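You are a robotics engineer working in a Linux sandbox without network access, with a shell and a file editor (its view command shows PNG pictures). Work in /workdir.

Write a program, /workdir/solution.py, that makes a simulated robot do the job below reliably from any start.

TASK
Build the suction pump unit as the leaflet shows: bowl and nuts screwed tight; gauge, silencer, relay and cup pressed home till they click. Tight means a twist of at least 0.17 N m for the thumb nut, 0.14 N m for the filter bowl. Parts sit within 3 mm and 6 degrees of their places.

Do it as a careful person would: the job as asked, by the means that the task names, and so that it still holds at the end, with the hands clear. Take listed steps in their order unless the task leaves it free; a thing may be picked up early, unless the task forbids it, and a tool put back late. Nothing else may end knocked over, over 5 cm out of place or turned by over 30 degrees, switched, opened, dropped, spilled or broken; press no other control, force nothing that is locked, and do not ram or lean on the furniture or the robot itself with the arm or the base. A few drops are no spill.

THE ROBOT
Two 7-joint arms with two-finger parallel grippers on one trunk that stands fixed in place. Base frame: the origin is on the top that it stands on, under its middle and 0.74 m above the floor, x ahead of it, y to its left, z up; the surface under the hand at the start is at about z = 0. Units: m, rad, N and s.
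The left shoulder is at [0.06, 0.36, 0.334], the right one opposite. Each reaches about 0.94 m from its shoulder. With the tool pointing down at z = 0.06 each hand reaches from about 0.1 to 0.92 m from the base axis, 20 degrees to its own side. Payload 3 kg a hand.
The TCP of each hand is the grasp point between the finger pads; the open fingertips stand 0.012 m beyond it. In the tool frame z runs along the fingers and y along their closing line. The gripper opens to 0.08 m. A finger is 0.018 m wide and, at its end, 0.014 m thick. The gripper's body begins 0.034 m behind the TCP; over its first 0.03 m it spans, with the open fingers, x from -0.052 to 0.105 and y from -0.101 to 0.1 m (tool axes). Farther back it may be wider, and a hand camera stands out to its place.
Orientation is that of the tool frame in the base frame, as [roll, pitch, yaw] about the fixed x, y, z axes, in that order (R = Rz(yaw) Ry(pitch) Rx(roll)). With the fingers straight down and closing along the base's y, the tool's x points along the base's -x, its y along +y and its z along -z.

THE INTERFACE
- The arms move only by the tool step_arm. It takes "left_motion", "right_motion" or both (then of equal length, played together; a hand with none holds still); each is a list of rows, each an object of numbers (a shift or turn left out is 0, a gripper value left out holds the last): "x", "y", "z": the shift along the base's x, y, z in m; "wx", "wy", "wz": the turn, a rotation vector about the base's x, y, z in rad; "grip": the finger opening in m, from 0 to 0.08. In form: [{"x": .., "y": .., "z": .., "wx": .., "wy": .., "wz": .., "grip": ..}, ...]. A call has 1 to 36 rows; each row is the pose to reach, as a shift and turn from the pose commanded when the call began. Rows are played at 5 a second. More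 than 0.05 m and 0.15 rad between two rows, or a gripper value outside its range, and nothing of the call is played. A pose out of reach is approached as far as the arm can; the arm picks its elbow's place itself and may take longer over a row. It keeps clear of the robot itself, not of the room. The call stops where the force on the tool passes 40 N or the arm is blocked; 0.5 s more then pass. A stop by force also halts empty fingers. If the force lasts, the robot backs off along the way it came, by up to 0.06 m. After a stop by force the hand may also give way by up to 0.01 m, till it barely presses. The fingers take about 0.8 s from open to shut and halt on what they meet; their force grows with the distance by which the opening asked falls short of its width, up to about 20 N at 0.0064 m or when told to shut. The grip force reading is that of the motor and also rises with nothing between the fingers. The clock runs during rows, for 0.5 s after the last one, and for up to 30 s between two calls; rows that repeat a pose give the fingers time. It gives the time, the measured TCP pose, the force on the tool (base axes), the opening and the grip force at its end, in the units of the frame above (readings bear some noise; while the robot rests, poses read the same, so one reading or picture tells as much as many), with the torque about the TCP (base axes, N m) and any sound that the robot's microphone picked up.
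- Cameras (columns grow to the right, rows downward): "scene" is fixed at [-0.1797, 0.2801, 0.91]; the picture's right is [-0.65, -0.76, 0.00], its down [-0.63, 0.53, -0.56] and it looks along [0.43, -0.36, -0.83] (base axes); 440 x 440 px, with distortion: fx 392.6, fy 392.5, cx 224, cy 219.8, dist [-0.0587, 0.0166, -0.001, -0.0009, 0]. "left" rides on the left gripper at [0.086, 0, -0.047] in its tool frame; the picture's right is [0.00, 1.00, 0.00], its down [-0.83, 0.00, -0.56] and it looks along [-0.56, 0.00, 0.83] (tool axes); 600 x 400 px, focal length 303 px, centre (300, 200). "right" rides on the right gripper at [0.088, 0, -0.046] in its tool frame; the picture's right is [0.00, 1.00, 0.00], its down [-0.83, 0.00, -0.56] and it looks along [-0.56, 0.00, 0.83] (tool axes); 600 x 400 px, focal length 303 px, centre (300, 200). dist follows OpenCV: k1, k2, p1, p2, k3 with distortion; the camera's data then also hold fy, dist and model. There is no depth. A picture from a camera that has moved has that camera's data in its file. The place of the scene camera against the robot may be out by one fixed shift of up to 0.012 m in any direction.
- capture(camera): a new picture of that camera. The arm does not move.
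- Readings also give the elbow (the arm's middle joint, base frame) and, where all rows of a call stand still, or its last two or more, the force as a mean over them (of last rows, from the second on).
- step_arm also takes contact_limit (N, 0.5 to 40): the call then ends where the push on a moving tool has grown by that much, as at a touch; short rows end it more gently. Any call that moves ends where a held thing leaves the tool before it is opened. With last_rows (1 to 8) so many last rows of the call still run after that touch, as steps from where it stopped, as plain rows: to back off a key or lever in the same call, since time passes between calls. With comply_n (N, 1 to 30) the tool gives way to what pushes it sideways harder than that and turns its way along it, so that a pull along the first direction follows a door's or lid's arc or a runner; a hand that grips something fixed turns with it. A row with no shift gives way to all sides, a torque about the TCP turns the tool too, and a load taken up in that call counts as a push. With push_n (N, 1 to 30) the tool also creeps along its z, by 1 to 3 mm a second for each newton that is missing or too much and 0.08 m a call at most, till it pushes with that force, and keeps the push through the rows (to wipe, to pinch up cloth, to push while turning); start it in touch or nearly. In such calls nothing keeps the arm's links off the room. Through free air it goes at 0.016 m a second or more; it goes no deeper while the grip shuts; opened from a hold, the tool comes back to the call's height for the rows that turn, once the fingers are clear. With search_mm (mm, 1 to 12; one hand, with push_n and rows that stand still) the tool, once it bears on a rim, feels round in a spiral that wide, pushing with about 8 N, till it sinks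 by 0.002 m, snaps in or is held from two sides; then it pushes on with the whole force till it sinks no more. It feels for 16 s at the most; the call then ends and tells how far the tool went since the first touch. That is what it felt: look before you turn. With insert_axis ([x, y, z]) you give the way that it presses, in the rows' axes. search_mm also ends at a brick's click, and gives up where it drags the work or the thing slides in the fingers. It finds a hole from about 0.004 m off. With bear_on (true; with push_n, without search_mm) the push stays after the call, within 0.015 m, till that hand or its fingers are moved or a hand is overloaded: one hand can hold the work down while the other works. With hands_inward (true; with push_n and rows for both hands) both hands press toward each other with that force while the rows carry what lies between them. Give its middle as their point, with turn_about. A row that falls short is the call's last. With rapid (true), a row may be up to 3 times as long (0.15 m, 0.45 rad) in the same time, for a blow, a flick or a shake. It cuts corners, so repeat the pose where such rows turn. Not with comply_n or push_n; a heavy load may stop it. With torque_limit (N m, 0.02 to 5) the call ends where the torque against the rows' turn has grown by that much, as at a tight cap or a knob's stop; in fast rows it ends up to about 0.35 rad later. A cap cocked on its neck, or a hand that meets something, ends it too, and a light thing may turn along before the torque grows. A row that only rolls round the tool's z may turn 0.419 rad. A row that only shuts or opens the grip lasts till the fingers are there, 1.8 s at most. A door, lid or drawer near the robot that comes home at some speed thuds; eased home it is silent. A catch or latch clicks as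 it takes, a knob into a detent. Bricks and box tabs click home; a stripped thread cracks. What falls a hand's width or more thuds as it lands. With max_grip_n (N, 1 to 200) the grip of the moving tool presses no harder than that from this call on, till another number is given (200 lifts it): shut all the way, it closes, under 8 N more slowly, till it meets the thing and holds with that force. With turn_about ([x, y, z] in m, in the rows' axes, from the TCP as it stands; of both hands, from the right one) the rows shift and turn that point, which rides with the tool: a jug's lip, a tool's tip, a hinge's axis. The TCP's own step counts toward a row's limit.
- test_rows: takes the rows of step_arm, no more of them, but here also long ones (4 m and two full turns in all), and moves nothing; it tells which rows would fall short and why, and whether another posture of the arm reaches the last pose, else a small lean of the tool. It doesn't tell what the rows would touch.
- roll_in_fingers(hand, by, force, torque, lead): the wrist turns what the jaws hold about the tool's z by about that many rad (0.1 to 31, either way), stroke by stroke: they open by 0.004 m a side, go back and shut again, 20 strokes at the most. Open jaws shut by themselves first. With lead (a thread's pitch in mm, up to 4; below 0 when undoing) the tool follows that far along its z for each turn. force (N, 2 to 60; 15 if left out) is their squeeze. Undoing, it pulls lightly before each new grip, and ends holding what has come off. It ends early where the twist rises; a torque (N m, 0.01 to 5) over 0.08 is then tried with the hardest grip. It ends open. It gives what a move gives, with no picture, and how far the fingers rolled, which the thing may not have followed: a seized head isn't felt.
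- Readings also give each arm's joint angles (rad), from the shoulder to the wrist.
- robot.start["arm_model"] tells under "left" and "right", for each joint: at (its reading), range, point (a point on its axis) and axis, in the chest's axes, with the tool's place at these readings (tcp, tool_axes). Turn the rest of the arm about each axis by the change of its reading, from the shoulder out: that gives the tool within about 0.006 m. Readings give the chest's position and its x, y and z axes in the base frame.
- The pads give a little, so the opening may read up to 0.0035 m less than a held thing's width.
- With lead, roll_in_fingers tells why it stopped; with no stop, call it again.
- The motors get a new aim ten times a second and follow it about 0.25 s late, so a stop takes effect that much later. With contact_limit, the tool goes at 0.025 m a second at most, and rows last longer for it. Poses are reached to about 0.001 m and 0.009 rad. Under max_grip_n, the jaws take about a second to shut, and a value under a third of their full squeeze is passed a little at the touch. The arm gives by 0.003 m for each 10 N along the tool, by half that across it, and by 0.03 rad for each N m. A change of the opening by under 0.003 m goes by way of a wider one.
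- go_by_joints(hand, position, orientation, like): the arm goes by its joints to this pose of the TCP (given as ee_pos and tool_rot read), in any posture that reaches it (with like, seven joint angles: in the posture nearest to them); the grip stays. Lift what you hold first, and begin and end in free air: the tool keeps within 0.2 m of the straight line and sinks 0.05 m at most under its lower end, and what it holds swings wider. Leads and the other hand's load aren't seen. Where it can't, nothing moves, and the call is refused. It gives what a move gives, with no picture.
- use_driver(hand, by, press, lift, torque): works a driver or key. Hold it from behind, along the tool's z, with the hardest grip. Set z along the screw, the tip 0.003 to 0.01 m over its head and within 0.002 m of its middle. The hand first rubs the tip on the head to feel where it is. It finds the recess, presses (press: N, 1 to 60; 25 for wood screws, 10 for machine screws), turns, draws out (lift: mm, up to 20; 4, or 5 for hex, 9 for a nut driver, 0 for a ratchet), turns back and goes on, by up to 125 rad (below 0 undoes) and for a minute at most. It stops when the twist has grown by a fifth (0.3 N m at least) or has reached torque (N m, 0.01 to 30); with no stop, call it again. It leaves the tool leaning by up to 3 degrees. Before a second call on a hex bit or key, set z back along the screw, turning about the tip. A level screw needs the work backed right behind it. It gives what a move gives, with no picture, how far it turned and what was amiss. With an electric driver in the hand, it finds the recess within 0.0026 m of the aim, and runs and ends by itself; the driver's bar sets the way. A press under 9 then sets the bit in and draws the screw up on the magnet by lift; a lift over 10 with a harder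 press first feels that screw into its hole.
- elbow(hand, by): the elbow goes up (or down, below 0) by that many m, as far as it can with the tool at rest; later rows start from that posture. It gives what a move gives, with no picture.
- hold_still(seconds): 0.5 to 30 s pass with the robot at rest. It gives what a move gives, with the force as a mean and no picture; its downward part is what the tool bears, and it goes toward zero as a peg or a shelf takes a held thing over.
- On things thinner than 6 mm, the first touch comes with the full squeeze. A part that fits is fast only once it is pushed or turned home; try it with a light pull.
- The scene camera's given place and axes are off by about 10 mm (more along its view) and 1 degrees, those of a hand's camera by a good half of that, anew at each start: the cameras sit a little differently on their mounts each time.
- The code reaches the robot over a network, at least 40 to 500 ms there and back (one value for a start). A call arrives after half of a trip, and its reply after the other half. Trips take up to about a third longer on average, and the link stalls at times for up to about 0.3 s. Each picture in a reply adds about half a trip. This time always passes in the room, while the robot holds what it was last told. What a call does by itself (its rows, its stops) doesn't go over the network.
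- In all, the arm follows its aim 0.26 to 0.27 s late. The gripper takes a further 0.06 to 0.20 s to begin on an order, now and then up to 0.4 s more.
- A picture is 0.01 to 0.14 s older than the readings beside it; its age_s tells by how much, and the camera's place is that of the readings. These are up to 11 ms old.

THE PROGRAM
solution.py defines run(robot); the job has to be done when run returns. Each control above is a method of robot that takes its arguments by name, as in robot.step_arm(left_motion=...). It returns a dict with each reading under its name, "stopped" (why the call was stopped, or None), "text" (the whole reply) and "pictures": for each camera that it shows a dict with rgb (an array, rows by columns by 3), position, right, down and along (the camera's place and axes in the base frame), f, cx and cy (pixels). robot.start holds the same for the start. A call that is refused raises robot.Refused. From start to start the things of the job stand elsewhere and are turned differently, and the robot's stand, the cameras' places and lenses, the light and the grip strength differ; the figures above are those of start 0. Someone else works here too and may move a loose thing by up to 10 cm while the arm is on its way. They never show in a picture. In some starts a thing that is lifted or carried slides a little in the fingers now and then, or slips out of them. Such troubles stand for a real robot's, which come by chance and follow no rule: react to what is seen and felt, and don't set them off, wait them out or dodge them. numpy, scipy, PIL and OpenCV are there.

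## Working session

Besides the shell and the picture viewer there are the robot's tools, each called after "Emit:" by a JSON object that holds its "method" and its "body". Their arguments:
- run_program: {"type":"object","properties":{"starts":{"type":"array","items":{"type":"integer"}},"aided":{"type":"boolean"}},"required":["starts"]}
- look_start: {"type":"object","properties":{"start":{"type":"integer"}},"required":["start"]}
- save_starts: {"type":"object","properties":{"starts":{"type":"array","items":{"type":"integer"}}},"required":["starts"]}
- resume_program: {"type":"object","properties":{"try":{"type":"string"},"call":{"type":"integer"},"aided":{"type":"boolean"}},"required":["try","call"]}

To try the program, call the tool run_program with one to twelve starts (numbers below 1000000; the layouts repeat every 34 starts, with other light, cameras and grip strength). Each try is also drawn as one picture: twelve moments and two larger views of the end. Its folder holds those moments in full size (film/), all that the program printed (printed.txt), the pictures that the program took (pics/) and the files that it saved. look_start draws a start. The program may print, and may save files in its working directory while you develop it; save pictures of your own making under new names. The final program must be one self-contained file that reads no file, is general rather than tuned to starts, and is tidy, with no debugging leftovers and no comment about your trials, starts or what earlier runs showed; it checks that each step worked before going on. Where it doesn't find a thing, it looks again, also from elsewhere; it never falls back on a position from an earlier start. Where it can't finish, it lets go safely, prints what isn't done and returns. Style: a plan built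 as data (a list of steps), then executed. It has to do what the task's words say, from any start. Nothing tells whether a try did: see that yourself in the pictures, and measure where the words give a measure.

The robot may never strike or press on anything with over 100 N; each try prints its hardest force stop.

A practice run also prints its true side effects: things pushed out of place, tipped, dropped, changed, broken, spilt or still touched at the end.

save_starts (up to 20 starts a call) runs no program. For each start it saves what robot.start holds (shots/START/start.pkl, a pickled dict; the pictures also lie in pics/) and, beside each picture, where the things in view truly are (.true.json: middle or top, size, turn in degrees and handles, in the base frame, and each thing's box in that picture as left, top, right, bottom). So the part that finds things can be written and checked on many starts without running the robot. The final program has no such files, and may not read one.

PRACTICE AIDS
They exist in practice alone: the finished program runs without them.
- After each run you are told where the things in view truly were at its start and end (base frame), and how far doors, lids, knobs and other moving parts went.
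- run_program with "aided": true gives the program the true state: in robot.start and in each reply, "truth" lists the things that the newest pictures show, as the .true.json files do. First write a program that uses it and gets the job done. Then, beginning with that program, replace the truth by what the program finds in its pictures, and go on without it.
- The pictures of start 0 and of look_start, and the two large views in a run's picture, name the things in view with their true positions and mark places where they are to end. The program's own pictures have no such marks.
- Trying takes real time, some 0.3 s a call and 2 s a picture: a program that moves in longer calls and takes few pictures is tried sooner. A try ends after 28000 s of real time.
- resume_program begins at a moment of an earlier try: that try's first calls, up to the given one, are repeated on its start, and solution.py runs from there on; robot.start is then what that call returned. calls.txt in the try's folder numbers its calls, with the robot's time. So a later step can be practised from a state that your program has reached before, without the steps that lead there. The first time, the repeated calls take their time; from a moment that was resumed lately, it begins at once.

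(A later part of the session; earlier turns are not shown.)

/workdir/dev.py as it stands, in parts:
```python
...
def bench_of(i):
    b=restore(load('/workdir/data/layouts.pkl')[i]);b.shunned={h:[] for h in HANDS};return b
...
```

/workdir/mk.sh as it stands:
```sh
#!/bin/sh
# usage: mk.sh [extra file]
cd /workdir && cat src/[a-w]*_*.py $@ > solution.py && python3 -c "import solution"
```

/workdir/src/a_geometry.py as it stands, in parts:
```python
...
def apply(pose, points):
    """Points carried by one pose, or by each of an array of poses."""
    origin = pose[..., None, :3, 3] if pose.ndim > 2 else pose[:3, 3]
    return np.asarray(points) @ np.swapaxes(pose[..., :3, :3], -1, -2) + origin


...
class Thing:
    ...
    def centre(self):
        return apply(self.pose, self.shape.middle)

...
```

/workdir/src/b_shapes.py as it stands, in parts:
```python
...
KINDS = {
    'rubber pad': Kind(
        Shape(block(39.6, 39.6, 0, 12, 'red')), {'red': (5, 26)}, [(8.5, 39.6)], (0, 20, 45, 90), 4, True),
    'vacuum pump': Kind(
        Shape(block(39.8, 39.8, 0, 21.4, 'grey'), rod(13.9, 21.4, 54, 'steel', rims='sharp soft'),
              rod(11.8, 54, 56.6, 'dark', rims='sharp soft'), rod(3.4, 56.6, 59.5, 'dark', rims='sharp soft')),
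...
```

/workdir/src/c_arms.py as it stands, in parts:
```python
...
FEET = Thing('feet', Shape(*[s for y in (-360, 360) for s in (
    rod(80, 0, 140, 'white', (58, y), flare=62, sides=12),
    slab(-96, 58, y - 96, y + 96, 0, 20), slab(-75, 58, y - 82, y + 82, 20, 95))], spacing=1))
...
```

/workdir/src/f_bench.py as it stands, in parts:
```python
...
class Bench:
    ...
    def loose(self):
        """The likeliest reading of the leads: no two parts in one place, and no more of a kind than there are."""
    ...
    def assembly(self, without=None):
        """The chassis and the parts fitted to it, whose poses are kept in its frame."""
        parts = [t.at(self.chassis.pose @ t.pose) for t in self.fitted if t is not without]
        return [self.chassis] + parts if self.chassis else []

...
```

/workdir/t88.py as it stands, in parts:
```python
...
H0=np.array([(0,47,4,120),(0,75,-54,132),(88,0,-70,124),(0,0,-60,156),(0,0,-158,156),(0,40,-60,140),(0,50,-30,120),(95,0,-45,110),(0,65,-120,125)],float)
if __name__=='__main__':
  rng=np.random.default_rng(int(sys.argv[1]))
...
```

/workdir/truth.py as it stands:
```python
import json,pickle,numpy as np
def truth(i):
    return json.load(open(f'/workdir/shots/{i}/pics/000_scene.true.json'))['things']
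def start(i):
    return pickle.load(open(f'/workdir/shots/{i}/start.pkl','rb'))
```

```bash
cd /workdir; cat fake.py dry.sh t92.py; cat src/b_shapes.py | sed -n 1,118p
```

```text
"""kinematic dry run: python3 fake.py layout [v]"""
from dev import *
import traceback
i=int(sys.argv[1]);VERB=len(sys.argv)>2;B0=bench_of(i);OUT=[]
class R:
    class Refused(Exception): pass
    def __init__(s):
        s.q={h:RESTS[h][0].copy() for h in HANDS};s.o={h:.08 for h in HANDS};s.w={h:0 for h in HANDS};s.t=0;s.n=0;s.rolled=0;s.heard=None
        s.start=dict(s.reply(),arm_model=START0['arm_model'],pictures=START0['pictures'])
    def reply(s,stopped=None):
        r=dict(clock=s.t,stopped=stopped,text='',heard=s.heard);s.heard=None;s.n+=1
        for h in HANDS:
            P=forward(h,s.q[h])[7];r.update({h+'_ee_pos':P[:3,3],h+'_tool_rot':euler(P),h+'_opening':s.o[h],h+'_joint angles':(s.q[h]-JOINT_OFFSETS)*JOINT_SIGNS[h]})
        return r
    def test_rows(s,**k): return dict(text='')
    def step_arm(s,contact_limit=None,torque_limit=None,push_n=None,search_mm=None,insert_axis=None,comply_n=None,max_grip_n=None,**k):
        (key,rows),=k.items();h=key[:-7];P=forward(h,s.q[h])[7];prev=np.zeros(6)
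        if torque_limit:
            W=np.array([[r.get(c,0) for c in ('wx','wy','wz')] for r in rows]);assert norm(np.diff(W,axis=0)).max()<=.419 and len(W)<=36
            s.t+=.2*len(W)+3;s.rolled+=norm(W).max()
            if s.rolled>39/PLAN[F.step].pitch: s.rolled*=torque_limit not in (.25,.22);s.q[h]=s.q[h]+.2*np.eye(7)[6];return s.reply('torque grew')
            return s.reply()
        if 'wx' in rows[0]:
            W=np.array([[r[c] for c in ('x','y','z','wx','wy','wz')] for r in rows]);assert norm(W[0,:3])<=.05 and norm(W[0,3:])<=.15 and len(W)<=36,W[0]
            W2=np.outer(np.linspace(0,1,3*len(W)+1)[1:],W[-1]);q=follow(h,s.q[h],frame(rotmat(W2[:,3:])@P[:3,:3],P[:3,3]+W2[:,:3]));jump=np.abs(q[-1]-s.q[h]).max();jump>.9 and norm(W[-1,3:])<.3 and OUT.append('JUMP(%s %.1f)'%(F.step,jump));L=B0.body.limits[h]
            room=np.minimum(q-L[0],L[1]-q).min()
            if not room>0.01: OUT.append('LIMIT(%s %.2f)'%(F.step,room));VERB and print(s.q[h],W[-1],q)
            if np.isfinite(q).all(): s.q[h]=q[-1]
            s.t+=max(.2*len(W),norm(W[-1,:3])/.025 if contact_limit else 0)+.8
            if contact_limit==18 and i%2: s.heard='snap'
        if 'grip' in rows[-1]: s.o[h]=rows[-1]['grip'] or s.w[h];s.t+=1.5
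        return s.reply()
    def go_by_joints(s,hand,like,**k):
        q=np.array(like)*JOINT_SIGNS[hand]+JOINT_OFFSETS;s.t+=1.2+1.38*np.abs(q-s.q[hand]).max();s.q[hand]=q;s.q0=None;return s.reply()
    def roll_in_fingers(s,hand,by,lead,**k):
        s.q[hand]=s.q[hand]+by*np.eye(7)[6];s.t+=5.5+1.3*by;s.rolled=0
        return s.reply('rose to the torque')
class V:
    def __init__(s,P): s.pose=P@MOUNT;s.eye=s.pose[:3,3]
ATTEMPTS=3;r=R();F=Fitter(r,[s.part for s in PLAN]);b=F.bench
for k in ('wall','furniture','screens','chassis','boards','leads','cables'): setattr(b,k,getattr(B0,k))
b.snap=lambda h:V(b.body.pose(h));b.refit_chassis=lambda *a:0;F.regard=lambda v:0
def examine(lead):
    vs=b.look_round(lead.centre,[(0.16,0.58)]*2);b.last_seen[lead.name]=lead.centre
    if len(vs)<2: OUT.append(f'VIEWS{len(vs)}({lead.name})')
    lev=.008*any(x.distance(lead.centre*[1,1,0]+.004*UP)<0 for x in b.boards)
    if any(norm(lead.centre-p)<.002 for p in F.staged): lead.pose=shift(0,0,lev-lead.bottom)@lead.pose
    return [lead]
b.examine=examine
import dev;dev.ATTEMPTS=3
dev.fit=lambda t,*a,**k:t;dev.merit=lambda *a:1
def measure(step,hand):
    if not b.look(apply(b.chassis.pose,F.placed.centre),0.17,0.85,unlike=[b.snap(hand)]): OUT.append(f'NOSIDE{F.step}')
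    F.placed.pose[2,3]=(step.home if step.finish!='screw' or F.placed.pose[2,3]<step.rest*MM-1e-4 or getattr(F.placed,'m',0) else step.rest)*MM;F.placed.m=1
F.measure=measure
co=F.close_on
def close_on(hand,part,tool,width=None): r.w[hand]=(width or r.o[hand]-.01)-.001;return co(hand,part,tool,width)
F.close_on=close_on
bv=b.both_views
def both_views(t):
    v=bv(t)
    if len(v)<2: OUT.append(f'ONEVIEW{F.step}')
    return v
b.both_views=both_views
rec=F.recover
def recover():
    OUT.append(f"!!{F.step}:{str(sys.exc_info()[1])[4:24]}");rec()
F.recover=recover
mr=F.make_room
def make_room(*a): OUT.append(f'room{F.step}');mr(*a)
F.make_room=make_room
rt=Space.route;N=[0,0,0]
def route(s,*a):
    t=time.time();w=rt(s,*a);N[0]+=1;N[1]+=w is None;N[2]+=time.time()-t;return w
Space.route=route
if VERB:
    pb,ps=Planner.best,Planner.snatching
    def best(s,held=None):
        M=pb(s,held);print(F.step,'best',s.part.name,np.round(s.part.centre*1e3),'t%.0f'%np.degrees(angle_between(s.part.axis,UP)),M and list(map(desc,M)),OUT[-1:]);return M
    def sn(s):
        a=ps(s);print(F.step,'snatch',s.part.name,np.round(s.part.centre*1e3),a and (a.hand,round(a.cost,1)));return a
    Planner.best,Planner.snatching=best,sn
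    print('wall',b.wall,'chassis',b.chassis.centre)
    K=int(sys.argv[2]);ATT=2;dev.ATTEMPTS=2
    for s in PLAN[:K]:
        b.forget([t for t in b.loose() if t.name==s.part][0]);b.fitted.append(Thing(s.part,KINDS[s.part].shape,s.seat(s.home)))
T=time.time()
try:
    for F.step,s in list(enumerate(PLAN))[slice(K,K+1) if VERB else slice(None)]: F.carry_out(s)
    b.park('left');b.park('right')
except Trouble as e: OUT.append('FAILED')
except Exception: OUT.append(traceback.format_exc()[-600:])
print(i,'cpu%.0f sim%.0f calls%d routes%d/%d(%.0fs)'%(time.time()-T,r.t,r.n,*N),*OUT[:12])
#!/bin/sh
# dry.sh script [layouts] : runs on two cores
s=$1; shift; L=${@:-$(seq 0 33)}
echo $L | tr ' ' '\n' | xargs -P2 -n1 python3 $s > o1.txt 2>&1; sort -s -n -k1,1 o1.txt
from dev import *
i,k=map(int,sys.argv[1].split(':'));b=bench_of(i)
for s in PLAN[:k]:
    b.forget([t for t in b.loose() if t.name==s.part][0]);b.fitted.append(Thing(s.part,KINDS[s.part].shape,s.seat(s.home)))
part=[t for t in b.loose() if t.name==PLAN[k].part][0];P=Planner(b,part);rng=np.random.default_rng(0)
print(sys.argv[1],part.name,(part.centre*1e3).round(),'tilt%.0f'%np.degrees(angle_between(part.axis,UP)),'axis',part.axis.round(2),'wall%.3f'%b.wall,'near',[(t.name,(t.centre*1e3).round().tolist()) for t in P.others if norm(t.centre-part.centre)<.17])
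H=part.shape.corners[:,2].max();N=30000
tr=rng.uniform((.15*H,-np.pi,-1.4,-.5,.002),(.85*H,np.pi,1.4,.5,.0095),(N,5))
tools,op,costs=map(np.concatenate,zip(*[P.rough_poses(*c.T) for c in np.array_split(tr,10)]));gaps=np.full(N,-1.);sp=P.space('right','lying')
for o in np.unique(op[op<.081]):
    l=np.flatnonzero(op==o);gaps[l]=sp.hand_gap(tools[l],o,reach=.008)
print(' hand gap >',[(g,(gaps>g*1e-3).sum(),(costs[gaps>g*1e-3]<9).sum()) for g in(-3,-1,.8,3)])
l=np.flatnonzero(gaps>-.001)
for h in HANDS:
    sp=P.space(h,'lying');w,q=sp.solutions(tools[l]);ag=sp.arm_gap(q) if len(q) else np.zeros(0);best=np.full(len(l),-1.);np.maximum.at(best,w,ag)
    print(' ',h,'ik',(best>-1).sum(),[(g,(best>g*1e-3).sum()) for g in(-10,0,6,12,20)])
    for j in np.argsort(-np.minimum(best-.012,gaps[l]-.0008)*(best>-1)+(best==-1)+1e-4*costs[l])[:3]:
        if best[j]>-1: print('    gap%.1f arm%.0f cost%.1f o%.0f'%(gaps[l[j]]*1e3,best[j]*1e3,costs[l[j]],op[l[j]]*1e3),tr[l[j]].round(3),q[w==j][ag[w==j].argmax()].round(2))
# ---------------------------------------------------------------- the kit

def corner_guides(at, inner, thick, length, z0, z1):
    a, b, c = inner, inner + thick, inner + thick - length
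    return [slab(*sorted((at[0] + sx * x0, at[0] + sx * b)), *sorted((at[1] + sy * y0, at[1] + sy * b)), z0, z1, 'dark')
            for sx, sy in product((-1, 1), (-1, 1)) for x0, y0 in ((a, c), (c, a))]


NEST, STUD_A, STUD_B, VENT, SOCKET = (-50, 42), (-100, 42), (0, 42), (52, 42), (97.4, 42)
BARB, PORT, FILTER, VALVE = (-98, -42), (-45, -42), (24, -42), (92, -42)
HEX = np.pi / 6
CHASSIS = Shape(
    block(240, 150, 0, 8, 'slate'), slab(-115.7, 115.7, -64, -20, 8, 25.5, 'steel'),
    rod(8.9, 25.5, 33.3, 'blue', PORT), mouth(4.5, 33.3, PORT),
    rod(12.8, 25.5, 32.5, 'steel', FILTER), rod(3.4, 32.5, 48, 'brass', FILTER),
    block(29.6, 29.6, 25.5, 36.6, 'brass', VALVE), rod(4.4, 36.6, 65.7, 'steel', VALVE),
    rod(2.9, 65.7, 81.5, 'steel', VALVE),
    rod(8, 25.5, 33.2, 'brass', BARB, sides=6, phase=HEX), rod(2.9, 33.2, 42, 'brass', BARB),
    rod(9, 8, 27.3, 'brass', VENT, sides=6, phase=HEX), rod(7, 27.3, 31.6, 'blue', VENT), mouth(3.3, 31.6, VENT),
    *[s for at in (STUD_A, STUD_B) for s in (rod(5.8, 8, 45.9, 'brass', at, sides=6, phase=HEX),
                                             rod(2.9, 45.9, 63.3, 'steel', at))],
    *corner_guides(NEST, 21.3, 3.6, 12.7, 8, 27),
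    block(35.3, 35.3, 8, 14, 'dark', SOCKET), *corner_guides(SOCKET, 14.7, 2.95, 13.3, 14, 24.2))
LARGE_BOARD = Shape(block(200, 250, 0, 8, 'wood'), *[block(8, 56, 8, 20, 'wood', (x, 85)) for x in (-31, 31)])
LADEN_BOARD = Shape(*LARGE_BOARD.solids, block(123.8, 45.6, 20, 25, 'blue', (0, 85.7)))
SMALL_BOARD = Shape(block(149.6, 229.6, 0, 8, 'wood'), rod(2.5, 8, 16, 'wood', (40, -76)),
                    *[s for x, r in ((-38, 4.7), (40, 3.7)) for s in (rod(r + 6, 8, 28.3, 'wood', (x, 72)), mouth(r, 28.3, (x, 72)))])
PANEL = Shape(slab(0, 100, 0, 460, 0, 12, 'wood'), slab(1, 74, 17, 83, 12, 62, 'steel'), slab(1, 74, 107, 173, 12, 62, 'steel'),
              slab(1, 72, 195, 455, 12, 66, 'hole'), rod(19, 62, 78, 'dark', (50, 50)),
              rod(15.5, 62, 104, 'amber', (50, 140), rims='sharp soft'), spacing=0.008)
CABLES = Shape(*[s for y in (48, 188, 328) for s in (
    slab(-266, -240, y + 4, y + 68, 0, 5), *[slab(-245, -82, v - 5, v + 5, 0, 5) for v in (y, y + 72)],
    *[slab(-82, -40, v - 9, v + 9, 0, 9) for v in (y, y + 72)])], spacing=0.006)


def on_leaflet(corners, paint, below=-0.1, above=0.1):
    """A patch of the leaflet's sloping face, from its corners across and up that face."""
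    ring = np.array(corners, float)
    face = frame(turn(0, np.radians(57)), (0, -107, 0))
    return Solid(*[apply(face, np.c_[ring, np.full(len(ring), z)]) * MM for z in (below, above)], paint)


def printed(u0, u1, v0, v1, paint='any', *heights):
    return on_leaflet([(u0, v0), (u1, v0), (u1, v1), (u0, v1)], paint, *heights)


LEAFLET = Shape(printed(-250, 250, 0, 368, 'grey', -2, 0), printed(86, 212, 45, 92, 'hole'), printed(86, 212, 15, 44),
                on_leaflet([(-98, 37), (19, 15), (37, 57), (-75, 80)], 'hole'),
                *[printed(-242, 242, v - 0.8, v + 0.8) for v in (8, 109, 211)],
                *[printed(u - 0.8, u + 0.8, *v) for u, *v in (
                    (-242, 8, 312), (-121, 8, 312), (0, 109, 312), (60.5, 8, 109), (121, 109, 312), (242, 8, 312))],
                spacing=0.008)
LEAFLET_STAND = Shape(Solid(slab(-254, 254, -109, 112, 0, 0).lower, slab(-254, 254, 92, 112, 0, 312).upper, 'grey'),
                      spacing=1)


@dataclass(eq=False)
class Kind:
    """A kind of part.

    marks: the paints that it is spotted by, each with the least and the greatest radius of its patch.
    holds: where the fingers may close on it, the best first: height, width and, if any, spin in degrees.
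    tilts: the tilts of its axis that it may be found at, in degrees.
    sides: how many turns about its axis look alike; 0 if it is round.
    flips: whether its two ends are alike.
    perches: how high above the table it may lie.
    """
    shape: Shape
    marks: dict
    holds: list
    tilts: tuple = (0, 25, 50, 70, 90, 110, 180)
    sides: int = 0
    flips: bool = False
    perches: tuple = (4,)


KINDS = {
    'rubber pad': Kind(
        Shape(block(39.6, 39.6, 0, 12, 'red')), {'red': (5, 26)}, [(8.5, 39.6)], (0, 20, 45, 90), 4, True),
    'vacuum pump': Kind(
        Shape(block(39.8, 39.8, 0, 21.4, 'grey'), rod(13.9, 21.4, 54, 'steel', rims='sharp soft'),
              rod(11.8, 54, 56.6, 'dark', rims='sharp soft'), rod(3.4, 56.6, 59.5, 'dark', rims='sharp soft')),
        {'dark': (3, 15)}, [(43, 27.8), (43, 27.8, 30), (43, 27.8, 60), (10, 39.8)], (0, 15, 90, 110), 4),
    'clamp plate': Kind(
        Shape(block(123.8, 45.6, 0, 5, 'blue'),
              *[mouth(radius, z, (x, 0), 'any') for radius, x in ((15, 0), (4.1, 50), (4.1, -50)) for z in (0, 5)]),
        {'blue': (8, 26)}, [(2.5, 45.6), (6, 45.6)], (0, 14), 2, True, (20, 4)),
    'thumb nut': Kind(
        Shape(rod(6.6, 0, 4.2, 'brass'), rod(11.6, 4.2, 13, 'brass'), mouth(3.2, 0), mouth(3.2, 13), spacing=0.003),
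        {'brass': (3.5, 16)}, [(10, 23.2), (5.5, 23.2)], (0, 20, 40, 65, 90, 120, 150, 180)),
    'valve coil': Kind(
        Shape(rod(13.9, 0, 30, 'dark'), mouth(5, 0), mouth(5, 30)),
        {'dark': (9, 22)}, [(19, 27.8), (25, 27.8), (6, 27.8)], (0, 20, 70, 90), flips=True),
    'filter element': Kind(
        Shape(rod(9.4, 0, 30, 'cream'), mouth(4.5, 0, paint='any'), mouth(4.5, 30, paint='any')),
        {'white': (2, 12)}, [(19, 18.8), (25, 18.8), (6, 18.8)], (0, 20, 70, 90), flips=True),
    'filter bowl': Kind(
        Shape(rod(17.8, 0, 11, 'dark'), rod(17.5, 11, 44, 'glass', rims='sharp soft'),
              rod(17.5, 44, 47.6, 'glass', flare=14.4, rims='joined soft')),
        {'glass': (7, 22)}, [(34, 35), (22, 35), (9, 35.5)], (0, 15, 75, 90, 105, 180)),
    'vacuum gauge': Kind(
        Shape(rod(2.4, 0, 2, 'brass', flare=3.7, rims='soft joined'), rod(3.7, 2, 16.1, 'brass', rims='joined joined'),
              rod(7.5, 16.1, 24.4, 'brass', rims='soft joined'), rod(20.7, 24.4, 40.3, 'dark', rims='soft soft'),
              mouth(19.1, 40.9, paint='dial')),
        {'dark': (4, 24), 'white': (7, 22)}, [(33, 41.6), (5, 7.4)], (0, 20, 38, 55, 72, 90, 160, 180)),
    'bronze silencer': Kind(
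        Shape(rod(1.3, 0, 2.1, 'brass', flare=2.8, rims='soft joined'), rod(2.8, 2.1, 16, 'brass', rims='joined sharp'),
              rod(7.8, 16, 40, 'bronze', rims='sharp soft'), rod(7.8, 40, 44, 'bronze', flare=4.9, rims='joined soft'), spacing=0.003),
        {'bronze': (4, 11)}, [(30, 15.6), (36, 15.6), (19, 15.6), (14, 15.6)], (0, 60, 75, 90, 105, 180)),
    'relay': Kind(
        Shape(block(25.4, 25.4, 0, 31.6, 'orange')),
        {'orange': (7, 22)}, [(21, 25.4), (26, 25.4), (6, 25.4)], (0, 20, 45, 70, 90), 4, True),
    'suction cup': Kind(
        Shape(rod(7.4, 0, 12.7, 'sky', rims='sharp soft'), rod(7.4, 12.7, 17, 'sky', flare=11.9, rims='joined sharp'),
              rod(11.9, 17, 20.5, 'sky', flare=7.3, rims='joined sharp'), rod(7.3, 20.5, 28, 'sky', flare=13.5, rims='joined sharp'), spacing=0.003),
        {'sky': (4, 16)}, [(24, 27), (3, 14.8)], (0, 25, 55, 72, 90, 160, 180))}
```

```bash
cd /workdir; ./mk.sh src/x_log.py; cat dev.py | head -70; cat plot.py; (./dry.sh fake.py 3 5 7 8 > dry.out 2>&1 &)
```

```text
import os
os.environ["OMP_NUM_THREADS"]=os.environ["OPENBLAS_NUM_THREADS"]="1"
import numpy as np,cv2,glob,json,os,pickle,sys,time,re
np.set_printoptions(precision=3,suppress=True,linewidth=200)
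for f in sorted(glob.glob('/workdir/src/[a-w]*_*.py')): exec(compile(open(f).read(),f,'exec'))
from viz import load,grid
import truth as TR
def draw(view,things,S=2,occ=True,crop=None,gain=1.3,col=(0,255,0),flip=True):
    im=cv2.resize(cv2.convertScaleAbs(view.rgb[...,::-1],alpha=gain),None,fx=S,fy=S,interpolation=cv2.INTER_CUBIC)
    for t in things:
        p=outline(view,t,[o for o in things if o is not t] if occ else (),pitch=4/S)[0]
        for u,v in np.floor(view.project(apply(t.pose,p))*S).astype(int): im[v,u]=col
    if crop is not None:
        u,v=np.clip((view.project(crop[0])*S).astype(int),0,view.size*S);r=int(crop[1])
        im=cv2.copyMakeBorder(im,r,r,r,r,0)[v:v+2*r,u:u+2*r]
    return im[::-1,::-1].copy() if flip else im
def dimfit(build,par,items,reaches,free,prior=2.0,verbose=True):
    """items: list of [Thing, views, dof mask, occluders]"""
    keys=list(free)
    for reach in reaches:
        sh=Shape(*build(par),spacing=1);dsh=[]
        for k in keys:
            e=.01;s=Shape(*build({**par,k:par[k]+e}),spacing=1)
            if len(s.tail)!=len(sh.tail): e=-.01;s=Shape(*build({**par,k:par[k]+e}),spacing=1)
            dsh.append(((s.tail-sh.tail)/e,(s.head-sh.head)/e))
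        N=len(keys)+6*len(items);H=np.zeros((N,N));g=np.zeros(N);E=[]
        for i,(t,vs,mask,occ) in enumerate(items):
            t.shape=sh
            for v in vs:
                m=Match(v,t,reach,occ,2);e=m.edges
                if len(e)<10: continue
                X,sl,miss,w=m.equations(t.pose)
                J=np.zeros((len(X),N));f=(norm(m.points-sh.tail[e])/norm(sh.head-sh.tail)[e])[:,None]
                for j,(a,b) in enumerate(dsh): J[:,j]=(((a[e]*(1-f)+b[e]*f)@t.pose[:3,:3].T)*sl).sum(1)
                o=len(keys)+6*i;J[:,o:o+6]=np.c_[sl,np.cross(X-t.centre,sl)]*mask
                H+=J.T@(J*w[:,None]);g+=J.T@(w*miss);E.append(np.sqrt((w*miss**2).sum()/(w.sum()+1e-9)))
        x=np.linalg.solve(H+np.diag(np.r_[np.full(len(keys),1/prior**2),np.tile([1e4]*3+[5]*3,len(items))]),g)
        for j,k in enumerate(keys): par[k]+=x[j]
        for i,(t,*_) in enumerate(items): t.pose=nudged(t.pose,x[len(keys)+6*i:][:6],t.centre)
    if verbose: print('rms',np.round(np.mean(E),2),{k:round(float(par[k]),2) for k in keys})
    return par
def tpose(t): return frame(turn(2,np.radians(t['yaw'])),np.array(t['centre'])-[0,0,t['size'][2]/2])
def folder(d): return f'/workdir/keep/{d}' if os.path.exists(f'/workdir/keep/{d}') else f'/workdir/runs/{d}'
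def states(d): return load(folder(d)+'/states.pkl')
def stateat(S,n,tag=''): return [s for s in S if s['n']<=n and s['tag'].startswith(tag)][-1]
START0=TR.start(0)
def restore(s):
    class R: start=dict(s['reading'],arm_model=START0['arm_model'],pictures=START0['pictures'])
    b=Bench(Body(R),[x.part for x in PLAN]);b.wall=s['wall']
    F=dict(s['furniture'])
    if 'stand' in F:
        st,pn=Thing('stand',LEAFLET_STAND,F['stand']),Thing('panel',PANEL,F['panel'])
        b.furniture=[st,pn,fence(slab(s['back']/MM,1200,-1400,900,0,1500))];b.screens+=[st,pn];b.cables=[Thing('cables',CABLES,pn.pose)]
    if s['chassis'] is not None: b.chassis=Thing('chassis',CHASSIS,s['chassis'])
    b.boards=[Thing('board',LARGE_BOARD if big else SMALL_BOARD,p) for big,p in s['boards']]
    b.fitted=[Thing(n,KINDS[n].shape,p.copy()) for n,p in s['fitted']]
    b.leads={Thing(n,KINDS[n].shape,p):sc for n,p,sc in s['leads']}
    if s['held']: h,n,p,w=s['held'][:4];b.held=Hold(h,n,Grasp(KINDS[n].shape,p,w),DOWN)
    for h,(c,g) in s['cameras'].items(): b.cameras[h].mount,b.cameras[h].greys=c,list(g)
    b.shunned=s['shunned'];return b
def callviews(d,b,want=None):
    """views by call number"""
    F=sorted([f for f in glob.glob(folder(d)+'/pics/*.png') if not os.path.basename(f).startswith('000')],key=lambda f:int(os.path.basename(f).split('_')[0]))
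    V={}
    for s,f in zip(load(folder(d)+'/shots.pkl'),F):
        if want is None or s['n'] in want:
            p=json.load(open(f[:-4]+'.json'));p['rgb']=cv2.imread(f)[...,::-1].copy()
            v=V[s['n']]=View(p,b.cameras[s['hand']],s['tool'],s['opening'],b.holder() if b.held and b.held.hand!=s['hand'] else ());v.number=s['n'];v.truth=s['truth']
    return V
def true(truth,name,near):
import numpy as np,cv2
COL=[(255,0,0),(0,150,255),(0,170,0),(0,0,255),(200,0,200),(0,0,0),(128,128,0)]
def panel(series,W=520,H=400,title=''):
    im=np.full((H,W,3),255,np.uint8);X=np.hstack([s[0] for s in series]);Y=np.hstack([s[1] for s in series])
    x0,x1,y0,y1=X.min(),X.max(),Y.min(),Y.max();fx=lambda x:int(35+(x-x0)/(x1-x0+1e-9)*(W-45));fy=lambda y:int(H-20-(y-y0)/(y1-y0+1e-9)*(H-35))
    for lo,hi,ax in((x0,x1,0),(y0,y1,1)):
        st=min((s*10.**e for e in range(-3,5) for s in(1,2,5)),key=lambda s:abs((hi-lo)/s-7))
        for t in np.arange(np.ceil(lo/st)*st,hi,st):
            if ax: cv2.line(im,(30,fy(t)),(W,fy(t)),(220,)*3);cv2.putText(im,'%g'%round(t,4),(0,fy(t)+4),0,.38,(0,0,0))
            else: cv2.line(im,(fx(t),0),(fx(t),H-15),(220,)*3);cv2.putText(im,'%g'%round(t,4),(fx(t)-10,H-3),0,.38,(0,0,0))
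    for s,c in zip(series,COL):
        for x,y in zip(*s): cv2.circle(im,(fx(x),fy(y)),2,c,-1)
    cv2.putText(im,title,(40,12),0,.45,(0,0,0));return im
def save(f,ps,n=2): cv2.imwrite(f,np.vstack([np.hstack(ps[i:i+n]) for i in range(0,len(ps),n)]))
```

```bash
cd /workdir; cat src/x_log.py; sed -n 1,140p src/a_geometry.py
```

```text
# ================================================================ development logging (not in the final file)
import pickle, time, functools, traceback
np.set_printoptions(precision=3, suppress=True, linewidth=200)
DEV = dict(depth=0, truth=[], n=0, clock=0, file=None, states=[], shots=[], bench=None)


def log(*a):
    if DEV['file'] is None:
        DEV['file'] = open('log.txt', 'w')
    print('%3d %4.0f %3.0f' % (DEV['n'], DEV['clock'], time.process_time()), ' ' * DEV['depth'], *a, file=DEV['file'], flush=True)


def mm(v, d=1):
    return '[' + ' '.join('%.*f' % (d, x * 1e3) for x in np.ravel(v)) + ']'


def versus(thing):
    name = {'chassis': 'pump chassis'}.get(thing.name, thing.name)
    true = [t for t in DEV['truth'] if t['name'] == name and 'centre' in t]
    if not true:
        return ''
    t = min(true, key=lambda t: norm(np.array(t['centre']) - thing.centre))
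    return ' err' + mm(thing.centre - t['centre']) + (' T%d' % t['tilt'] if abs(t['tilt'] - np.degrees(angle_between(thing.axis, UP))) > 2.5 else '')


def show(x):
    if isinstance(x, Thing):
        return '<%s %s t%.0f y%.0f%s>' % (x.name, mm(x.centre, 0), np.degrees(angle_between(x.axis, UP)), np.degrees(np.arctan2(x.pose[1, 0], x.pose[0, 0])), versus(x))
    if isinstance(x, Grasp):
        return 'g%d/%.1f/w%.0f' % (round(np.degrees(x.slant)), x.pose[2, 3] * 1e3, x.width * 1e3)
    if isinstance(x, Approach):
        return '%s:%s t%.0f c%.1f' % (x.hand[0], show(x.grasp), np.degrees(angle_between(x.tools[0][:3, 2], -UP)), x.cost)
    if isinstance(x, Meeting):
        return 'pass>%s c%.1f' % (show(x.grasp), x.cost)
    if isinstance(x, Step):
        return x.part
    if isinstance(x, Hold):
        return 'hold %s %s' % (x.hand, show(x.grasp))
    if isinstance(x, View):
        return 'view#%s' % getattr(x, 'number', '')
    if isinstance(x, (list, tuple)):
        return '(' + ', '.join(map(show, x[:4])) + ')'
    if isinstance(x, np.ndarray):
        return mm(x[:3, 3]) if x.shape == (4, 4) else str(x) if x.size < 8 else 'array'
    if isinstance(x, (float, np.floating)):
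        return '%.4g' % x
    return str(x)[:50]


def state(tag):
    b = DEV['bench']
    pack = lambda t: (t.name, t.pose.copy())
    DEV['states'].append(dict(
        tag=tag, n=DEV['n'], wall=b.wall, furniture=[pack(t) for t in b.furniture], chassis=b.chassis and b.chassis.pose.copy(),
        back=b.furniture[-1].shape.corners[:, 0].min(),
        boards=[(t.shape is LARGE_BOARD, t.pose.copy()) for t in b.boards], fitted=[pack(t) for t in b.fitted],
        leads=[(*pack(t), s) for t, s in b.leads.items()], held=b.held and (b.held.hand, b.held.name, b.held.grasp.pose.copy(), b.held.grasp.width),
        cameras={h: (c.mount.copy(), list(c.greys)) for h, c in b.cameras.items()}, shunned={h: list(v) for h, v in b.shunned.items()},
        reading={k: v for k, v in b.body.reading.items() if k not in ('pictures', 'text', 'arm_model')}, truth=DEV['truth'], limits=b.body.limits))
    pickle.dump(DEV['states'], open('states.pkl', 'wb'))


def watch(owner, name, before=False, quiet=False, snapshot=False):
    inner = getattr(owner, name) if owner else globals()[name]

    @functools.wraps(inner)
    def outer(*a, **k):
        args = ' '.join(map(show, a[1:] if owner else a[:1]))
        if snapshot:
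            state(name + ' ' + args)
        if before:
            log(name, args)
        DEV['depth'] += before
        try:
            r = inner(*a, **k)
        except Trouble as e:
            DEV['depth'] -= before
            log('!!' if not getattr(e, 'told', 0) else '..', name, '' if before else args, e)
            e.told = 1
            raise
        DEV['depth'] -= before
        if not quiet and (r is not None or not before):
            log('=' if before else name + ' ' + args + ' =', show(r))
        return r
    setattr(owner, name, outer) if owner else globals().__setitem__(name, outer)


def logged_call(self, control, **k):
    DEV['n'] += 1
    if DEV['clock'] > DEV.get('limit', 2700):
        raise SystemExit('out of practice time')
    try:
        r = plain_call(self, control, **k)
    except Trouble as e:
        DEV['n'] -= 1
        log('REFUSED', str(e)[:260], np.round(k.get('like', 0), 2))
        raise
    DEV['clock'] = r.get('clock', DEV['clock'])
    if r.get('truth'):
        DEV['truth'] = r['truth']
    if control == 'test_rows':
        if 'fall short' in r['text']:
            log('TEST', r['text'][:300].replace('\n', ' '))
        return r
    if control == 'capture':
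        return r
    hand = k.get('hand') or [x for x in k if x.endswith('_motion')][0][:-7]
    notes = [l[:200] for l in r['text'].split('\n') if not l.startswith(('left_', 'right_', 'clock', 'chest', 'truth', '{', '[', ' ', 'stops so', 'head pan', 'hardest', 'stopped in')) and 'joints allow' not in l and l]
    rows = k.get(hand + '_motion')
    if control == 'go_by_joints' and norm((forward(hand, self.joints(hand)) - forward(hand, np.array(k['like']) * JOINT_SIGNS[hand] + JOINT_OFFSETS))[:, :3, 3]).max() > 0.03:
        log('DEVIATED', np.round(np.array(r[hand + '_joint angles']) - k['like'], 2), np.round(k['like'], 2))
    what = control if not rows else 'wind%d' % len(rows) if 'torque_limit' in k else 'grope' if 'search_mm' in k else 'grip %.1f' % (rows[-1]['grip'] * 1e3) if 'x' not in rows[-1] else 'rows%d %s lim%s' % (len(rows), mm([rows[-1].get(c, 0) for c in 'xyz']), k.get('contact_limit', '-'))
    if control != 'go_by_joints' or notes or r['stopped']:
        log('   .', hand[0], what, '>', mm(r[hand + '_ee_pos']), 'F', np.round(r[hand + '_force']), 'o%.1f' % (r[hand + '_opening'] * 1e3), 'g%.0f' % r[hand + '_grasp_force'],
            ('STOP ' + r['stopped'][:110]) if r['stopped'] else '', notes or '', 'q7 %.2f' % self.joints(hand)[6] if control == 'roll_in_fingers' or 'torque_limit' in k else '')
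    return r


plain_call, Body.call = Body.call, logged_call
plain_snap, plain_init = Bench.snap, Bench.__init__


def logged_snap(self, hand):
    view = plain_snap(self, hand)
    view.number = DEV['n']
    DEV['shots'].append(dict(n=DEV['n'], hand=hand, tool=view.tool, opening=view.opening, truth=DEV['truth']))
    pickle.dump(DEV['shots'], open('shots.pkl', 'wb'))
    return view


def logged_init(self, *a):
    plain_init(self, *a)
    DEV['bench'] = self


Bench.snap, Bench.__init__ = logged_snap, logged_init
for name in ('survey', 'find_chassis', 'examine'):
    watch(Bench, name, before=True)
watch(Bench, 'find', before=True, snapshot=True)
for name in ('look', 'refit_chassis'):
    watch(Bench, name)
watch(Bench, 'travel', quiet=True)
watch(Planner, 'best', snapshot=True)
watch(Planner, 'screwing')
watch(Planner, 'snatching')
for name in ('carry_out', 'make_room', 'pick', 'hand_over', 'set_down', 'insert', 'measure', 'press', 'screw'):
    watch(Fitter, name, before=True, snapshot=name in ('measure',))
for name in ('close_on', 'withdraw', 'feel'):
    watch(Fitter, name, quiet=name != 'close_on')
watch(Fitter, 'regard', snapshot=True)
for name in ('study', 'wall_foot'):
    watch(None, name)
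plain_survey, plain_regard, plain_measure = Bench.survey, Fitter.regard, Fitter.measure


def logged_survey(self):
    plain_survey(self)
    log('WALL %.3f' % self.wall, show(self.chassis), *map(show, self.furniture[:2] + self.boards))
    for t in self.loose():
        log('  lead %.2f' % self.leads[t], show(t))
    log('  missing', self.missing(), 'spare', len(self.leads) - len(self.loose()))
    state('surveyed')


def logged_regard(self, views):
    before = self.held_part()
    r = plain_regard(self, views)
    log('  in hand was', show(before), 'now', show(self.held_part()))
    return r


def logged_measure(self, step, hand, *a):
    plain_measure(self, step, hand, *a)
    log('  SITS at %.1f' % (self.placed.pose[2, 3] / MM), show(self.placed.at(self.bench.chassis.pose @ self.placed.pose)), show(self.bench.chassis))


Bench.survey, Fitter.regard, Fitter.measure = logged_survey, logged_regard, logged_measure
plain_run = run


def run(robot):
    try:
        plain_run(robot)
    except SystemExit:
        log('TIME LIMIT')
    except Exception:
        log(traceback.format_exc())
        print('CRASH')
    finally:
        log('END')
"""Builds the suction pump unit with two arms.

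The hand cameras find the work by fitting shape models to the edges and colours in their pictures.
Every move is checked against a model of the room, and every step of PLAN is checked before the next.
Lengths are in metres, except in the shape tables, which are in millimetres.
"""
from collections import Counter
from contextlib import suppress
from dataclasses import dataclass, field
from functools import cache, cached_property, lru_cache, partial
from itertools import product
from operator import attrgetter, itemgetter

import cv2
import numpy as np
from scipy.spatial import cKDTree
from scipy.spatial.transform import Rotation

MM = 0.001
QUARTER = np.pi / 2
UP = np.array([0.0, 0.0, 1.0])
DOWN = np.diag([-1.0, 1.0, -1.0])
inv = np.linalg.inv
first = itemgetter(0)


class Trouble(Exception):
    """Something that was tried did not work."""


# ---------------------------------------------------------------- poses

def norm(v):
    return np.sqrt(np.einsum('...i,...i', v, v))


def unit(v):
    v = np.asarray(v, float)
    return v / np.maximum(norm(v), 1e-12)[..., None]


def turn(axis, angle):
    """Rotation about the x, y or z axis (0, 1, 2), for one angle or an array of angles."""
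    angle = np.asarray(angle, float)
    i, j = (axis + 1) % 3, (axis + 2) % 3
    m = np.zeros(angle.shape + (3, 3))
    m[..., axis, axis] = 1
    m[..., i, i] = m[..., j, j] = np.cos(angle)
    m[..., j, i] = np.sin(angle)
    m[..., i, j] = -m[..., j, i]
    return m


def frame(rot=np.eye(3), pos=(0, 0, 0)):
    """Homogeneous poses from rotations and positions."""
    rot, pos = np.asarray(rot, float), np.asarray(pos, float)
    m = np.zeros(np.broadcast_shapes(rot.shape[:-2], pos.shape[:-1]) + (4, 4))
    m[..., :3, :3], m[..., :3, 3], m[..., 3, 3] = rot, pos, 1
    return m


def shift(*pos):
    return frame(pos=pos[0] if len(pos) == 1 else pos)


def spin(angle):
    return frame(turn(2, angle))


def apply(pose, points):
    """Points carried by one pose, or by each of an array of poses."""
    origin = pose[..., None, :3, 3] if pose.ndim > 2 else pose[:3, 3]
    return np.asarray(points) @ np.swapaxes(pose[..., :3, :3], -1, -2) + origin


def rotvec(rot):
    return Rotation.from_matrix(rot).as_rotvec()


def rotmat(vec):
    return Rotation.from_rotvec(vec).as_matrix()


def euler(pose):
    """Roll, pitch and yaw about the fixed axes."""
    yaw = np.arctan2(pose[1, 0], pose[0, 0])
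    rest = turn(2, -yaw) @ pose[:3, :3]
    return [float(np.arctan2(-rest[1, 2], rest[1, 1])), float(np.arctan2(-rest[2, 0], rest[0, 0])), float(yaw)]


def angle_between(a, b):
    return np.arccos(np.clip((unit(a) * unit(b)).sum(-1), -1, 1))


def about(point, rot):
    """A rotation, or an array of them, about a point."""
    return frame(rot, point) @ shift(-np.asarray(point))


def lattice(*axes):
    return np.array(list(product(*axes)), float)


def ticks(reach, step):
    return np.arange(-round(reach / step), round(reach / step) + 1) * step


def swing(a, b):
    """The shortest rotation that takes direction a to direction b."""
    axis = np.cross(a, b)
    if norm(axis) < 1e-9:
        axis = np.cross(a, [0.6, 0.8, 0.0])
    return rotmat(unit(axis) * angle_between(a, b))


def between(a, b, t):
    """Poses at the fractions t of the straight way from pose a to pose b."""
    t = np.asarray(t, float)[:, None]
    rot = rotmat(t * rotvec(b[:3, :3] @ a[:3, :3].T)) @ a[:3, :3]
    return frame(rot, a[:3, 3] + t * (b[:3, 3] - a[:3, 3]))


def spread(weights, count):
    """Evenly spaced marks along pieces of these lengths: each mark's piece and its fraction of that piece."""
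    ends = np.cumsum(weights)
    marks = (np.arange(count) + 0.5) * ends[-1] / count
    which = np.searchsorted(ends, marks)
    return which, (1 - (ends[which] - marks) / weights[which])[:, None]


# ---------------------------------------------------------------- shapes

@dataclass
class Solid:
    """A convex piece between a lower and an upper ring of corners.

    Smooth sides show as edges only in outline. Its lower and upper rim are each 'sharp', 'soft' like that, or 'joined'.
    """
    lower: np.ndarray
    upper: np.ndarray
```

```bash
cd /workdir; cat > top.py <<'E'
from dev import *
def top(b,S=800,extra=(),box=(-.1,.62,-.75,.3)):
    x0,x1,y0,y1=box;im=np.full((int((x1-x0)*S),int((y1-y0)*S),3),255,np.uint8)
    px=lambda p:np.c_[(y1-p[:,1])*S,(x1-p[:,0])*S].astype(np.int32)
    C={'board':(150,190,220),'chassis':(150,150,150),'cables':(0,0,200)}
    for t in [FEET]+b.furniture[:2]+b.boards+b.cables+b.assembly()+b.loose()+list(extra):
        for s in t.shape.solids:
            h=cv2.convexHull(px(apply(t.pose,np.vstack([s.lower,s.upper]))))
            cv2.fillPoly(im,[h],C.get(t.name,(60,160,60) if t.name in KINDS else (210,210,210)));cv2.polylines(im,[h],True,(60,60,60))
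    for t in b.loose(): cv2.putText(im,t.name.split()[-1][:4],tuple(map(int,px(t.centre[None])[0]+[8,0])),0,.38,(200,0,0))
    w=int((y1-b.wall)*S);cv2.line(im,(w,0),(w,2000),(0,0,0),2);return im
if __name__=='__main__':
    ims=[]
    for i in map(int,sys.argv[1:]):
        im=top(bench_of(i),900,box=(-.02,.55,-.66,.0));cv2.putText(im,str(i),(5,20),0,.7,(0,0,0));ims.append(cv2.copyMakeBorder(im,2,2,2,2,0))
    while len(ims)%3: ims.append(ims[0]*0)
    cv2.imwrite('pics/top.png',np.vstack([np.hstack(ims[i:i+3]) for i in range(0,len(ims),3)]))
E
python3 top.py 0 20 1 6 14 26; cat dry.out
```

```text
3 cpu57 sim1565 calls512 routes116/0(4s) LIMIT(7 -0.05)
5 cpu47 sim1580 calls485 routes133/1(4s)
7 cpu56 sim1605 calls510 routes135/3(4s) room12
8 cpu49 sim1727 calls553 routes147/2(4s)
```

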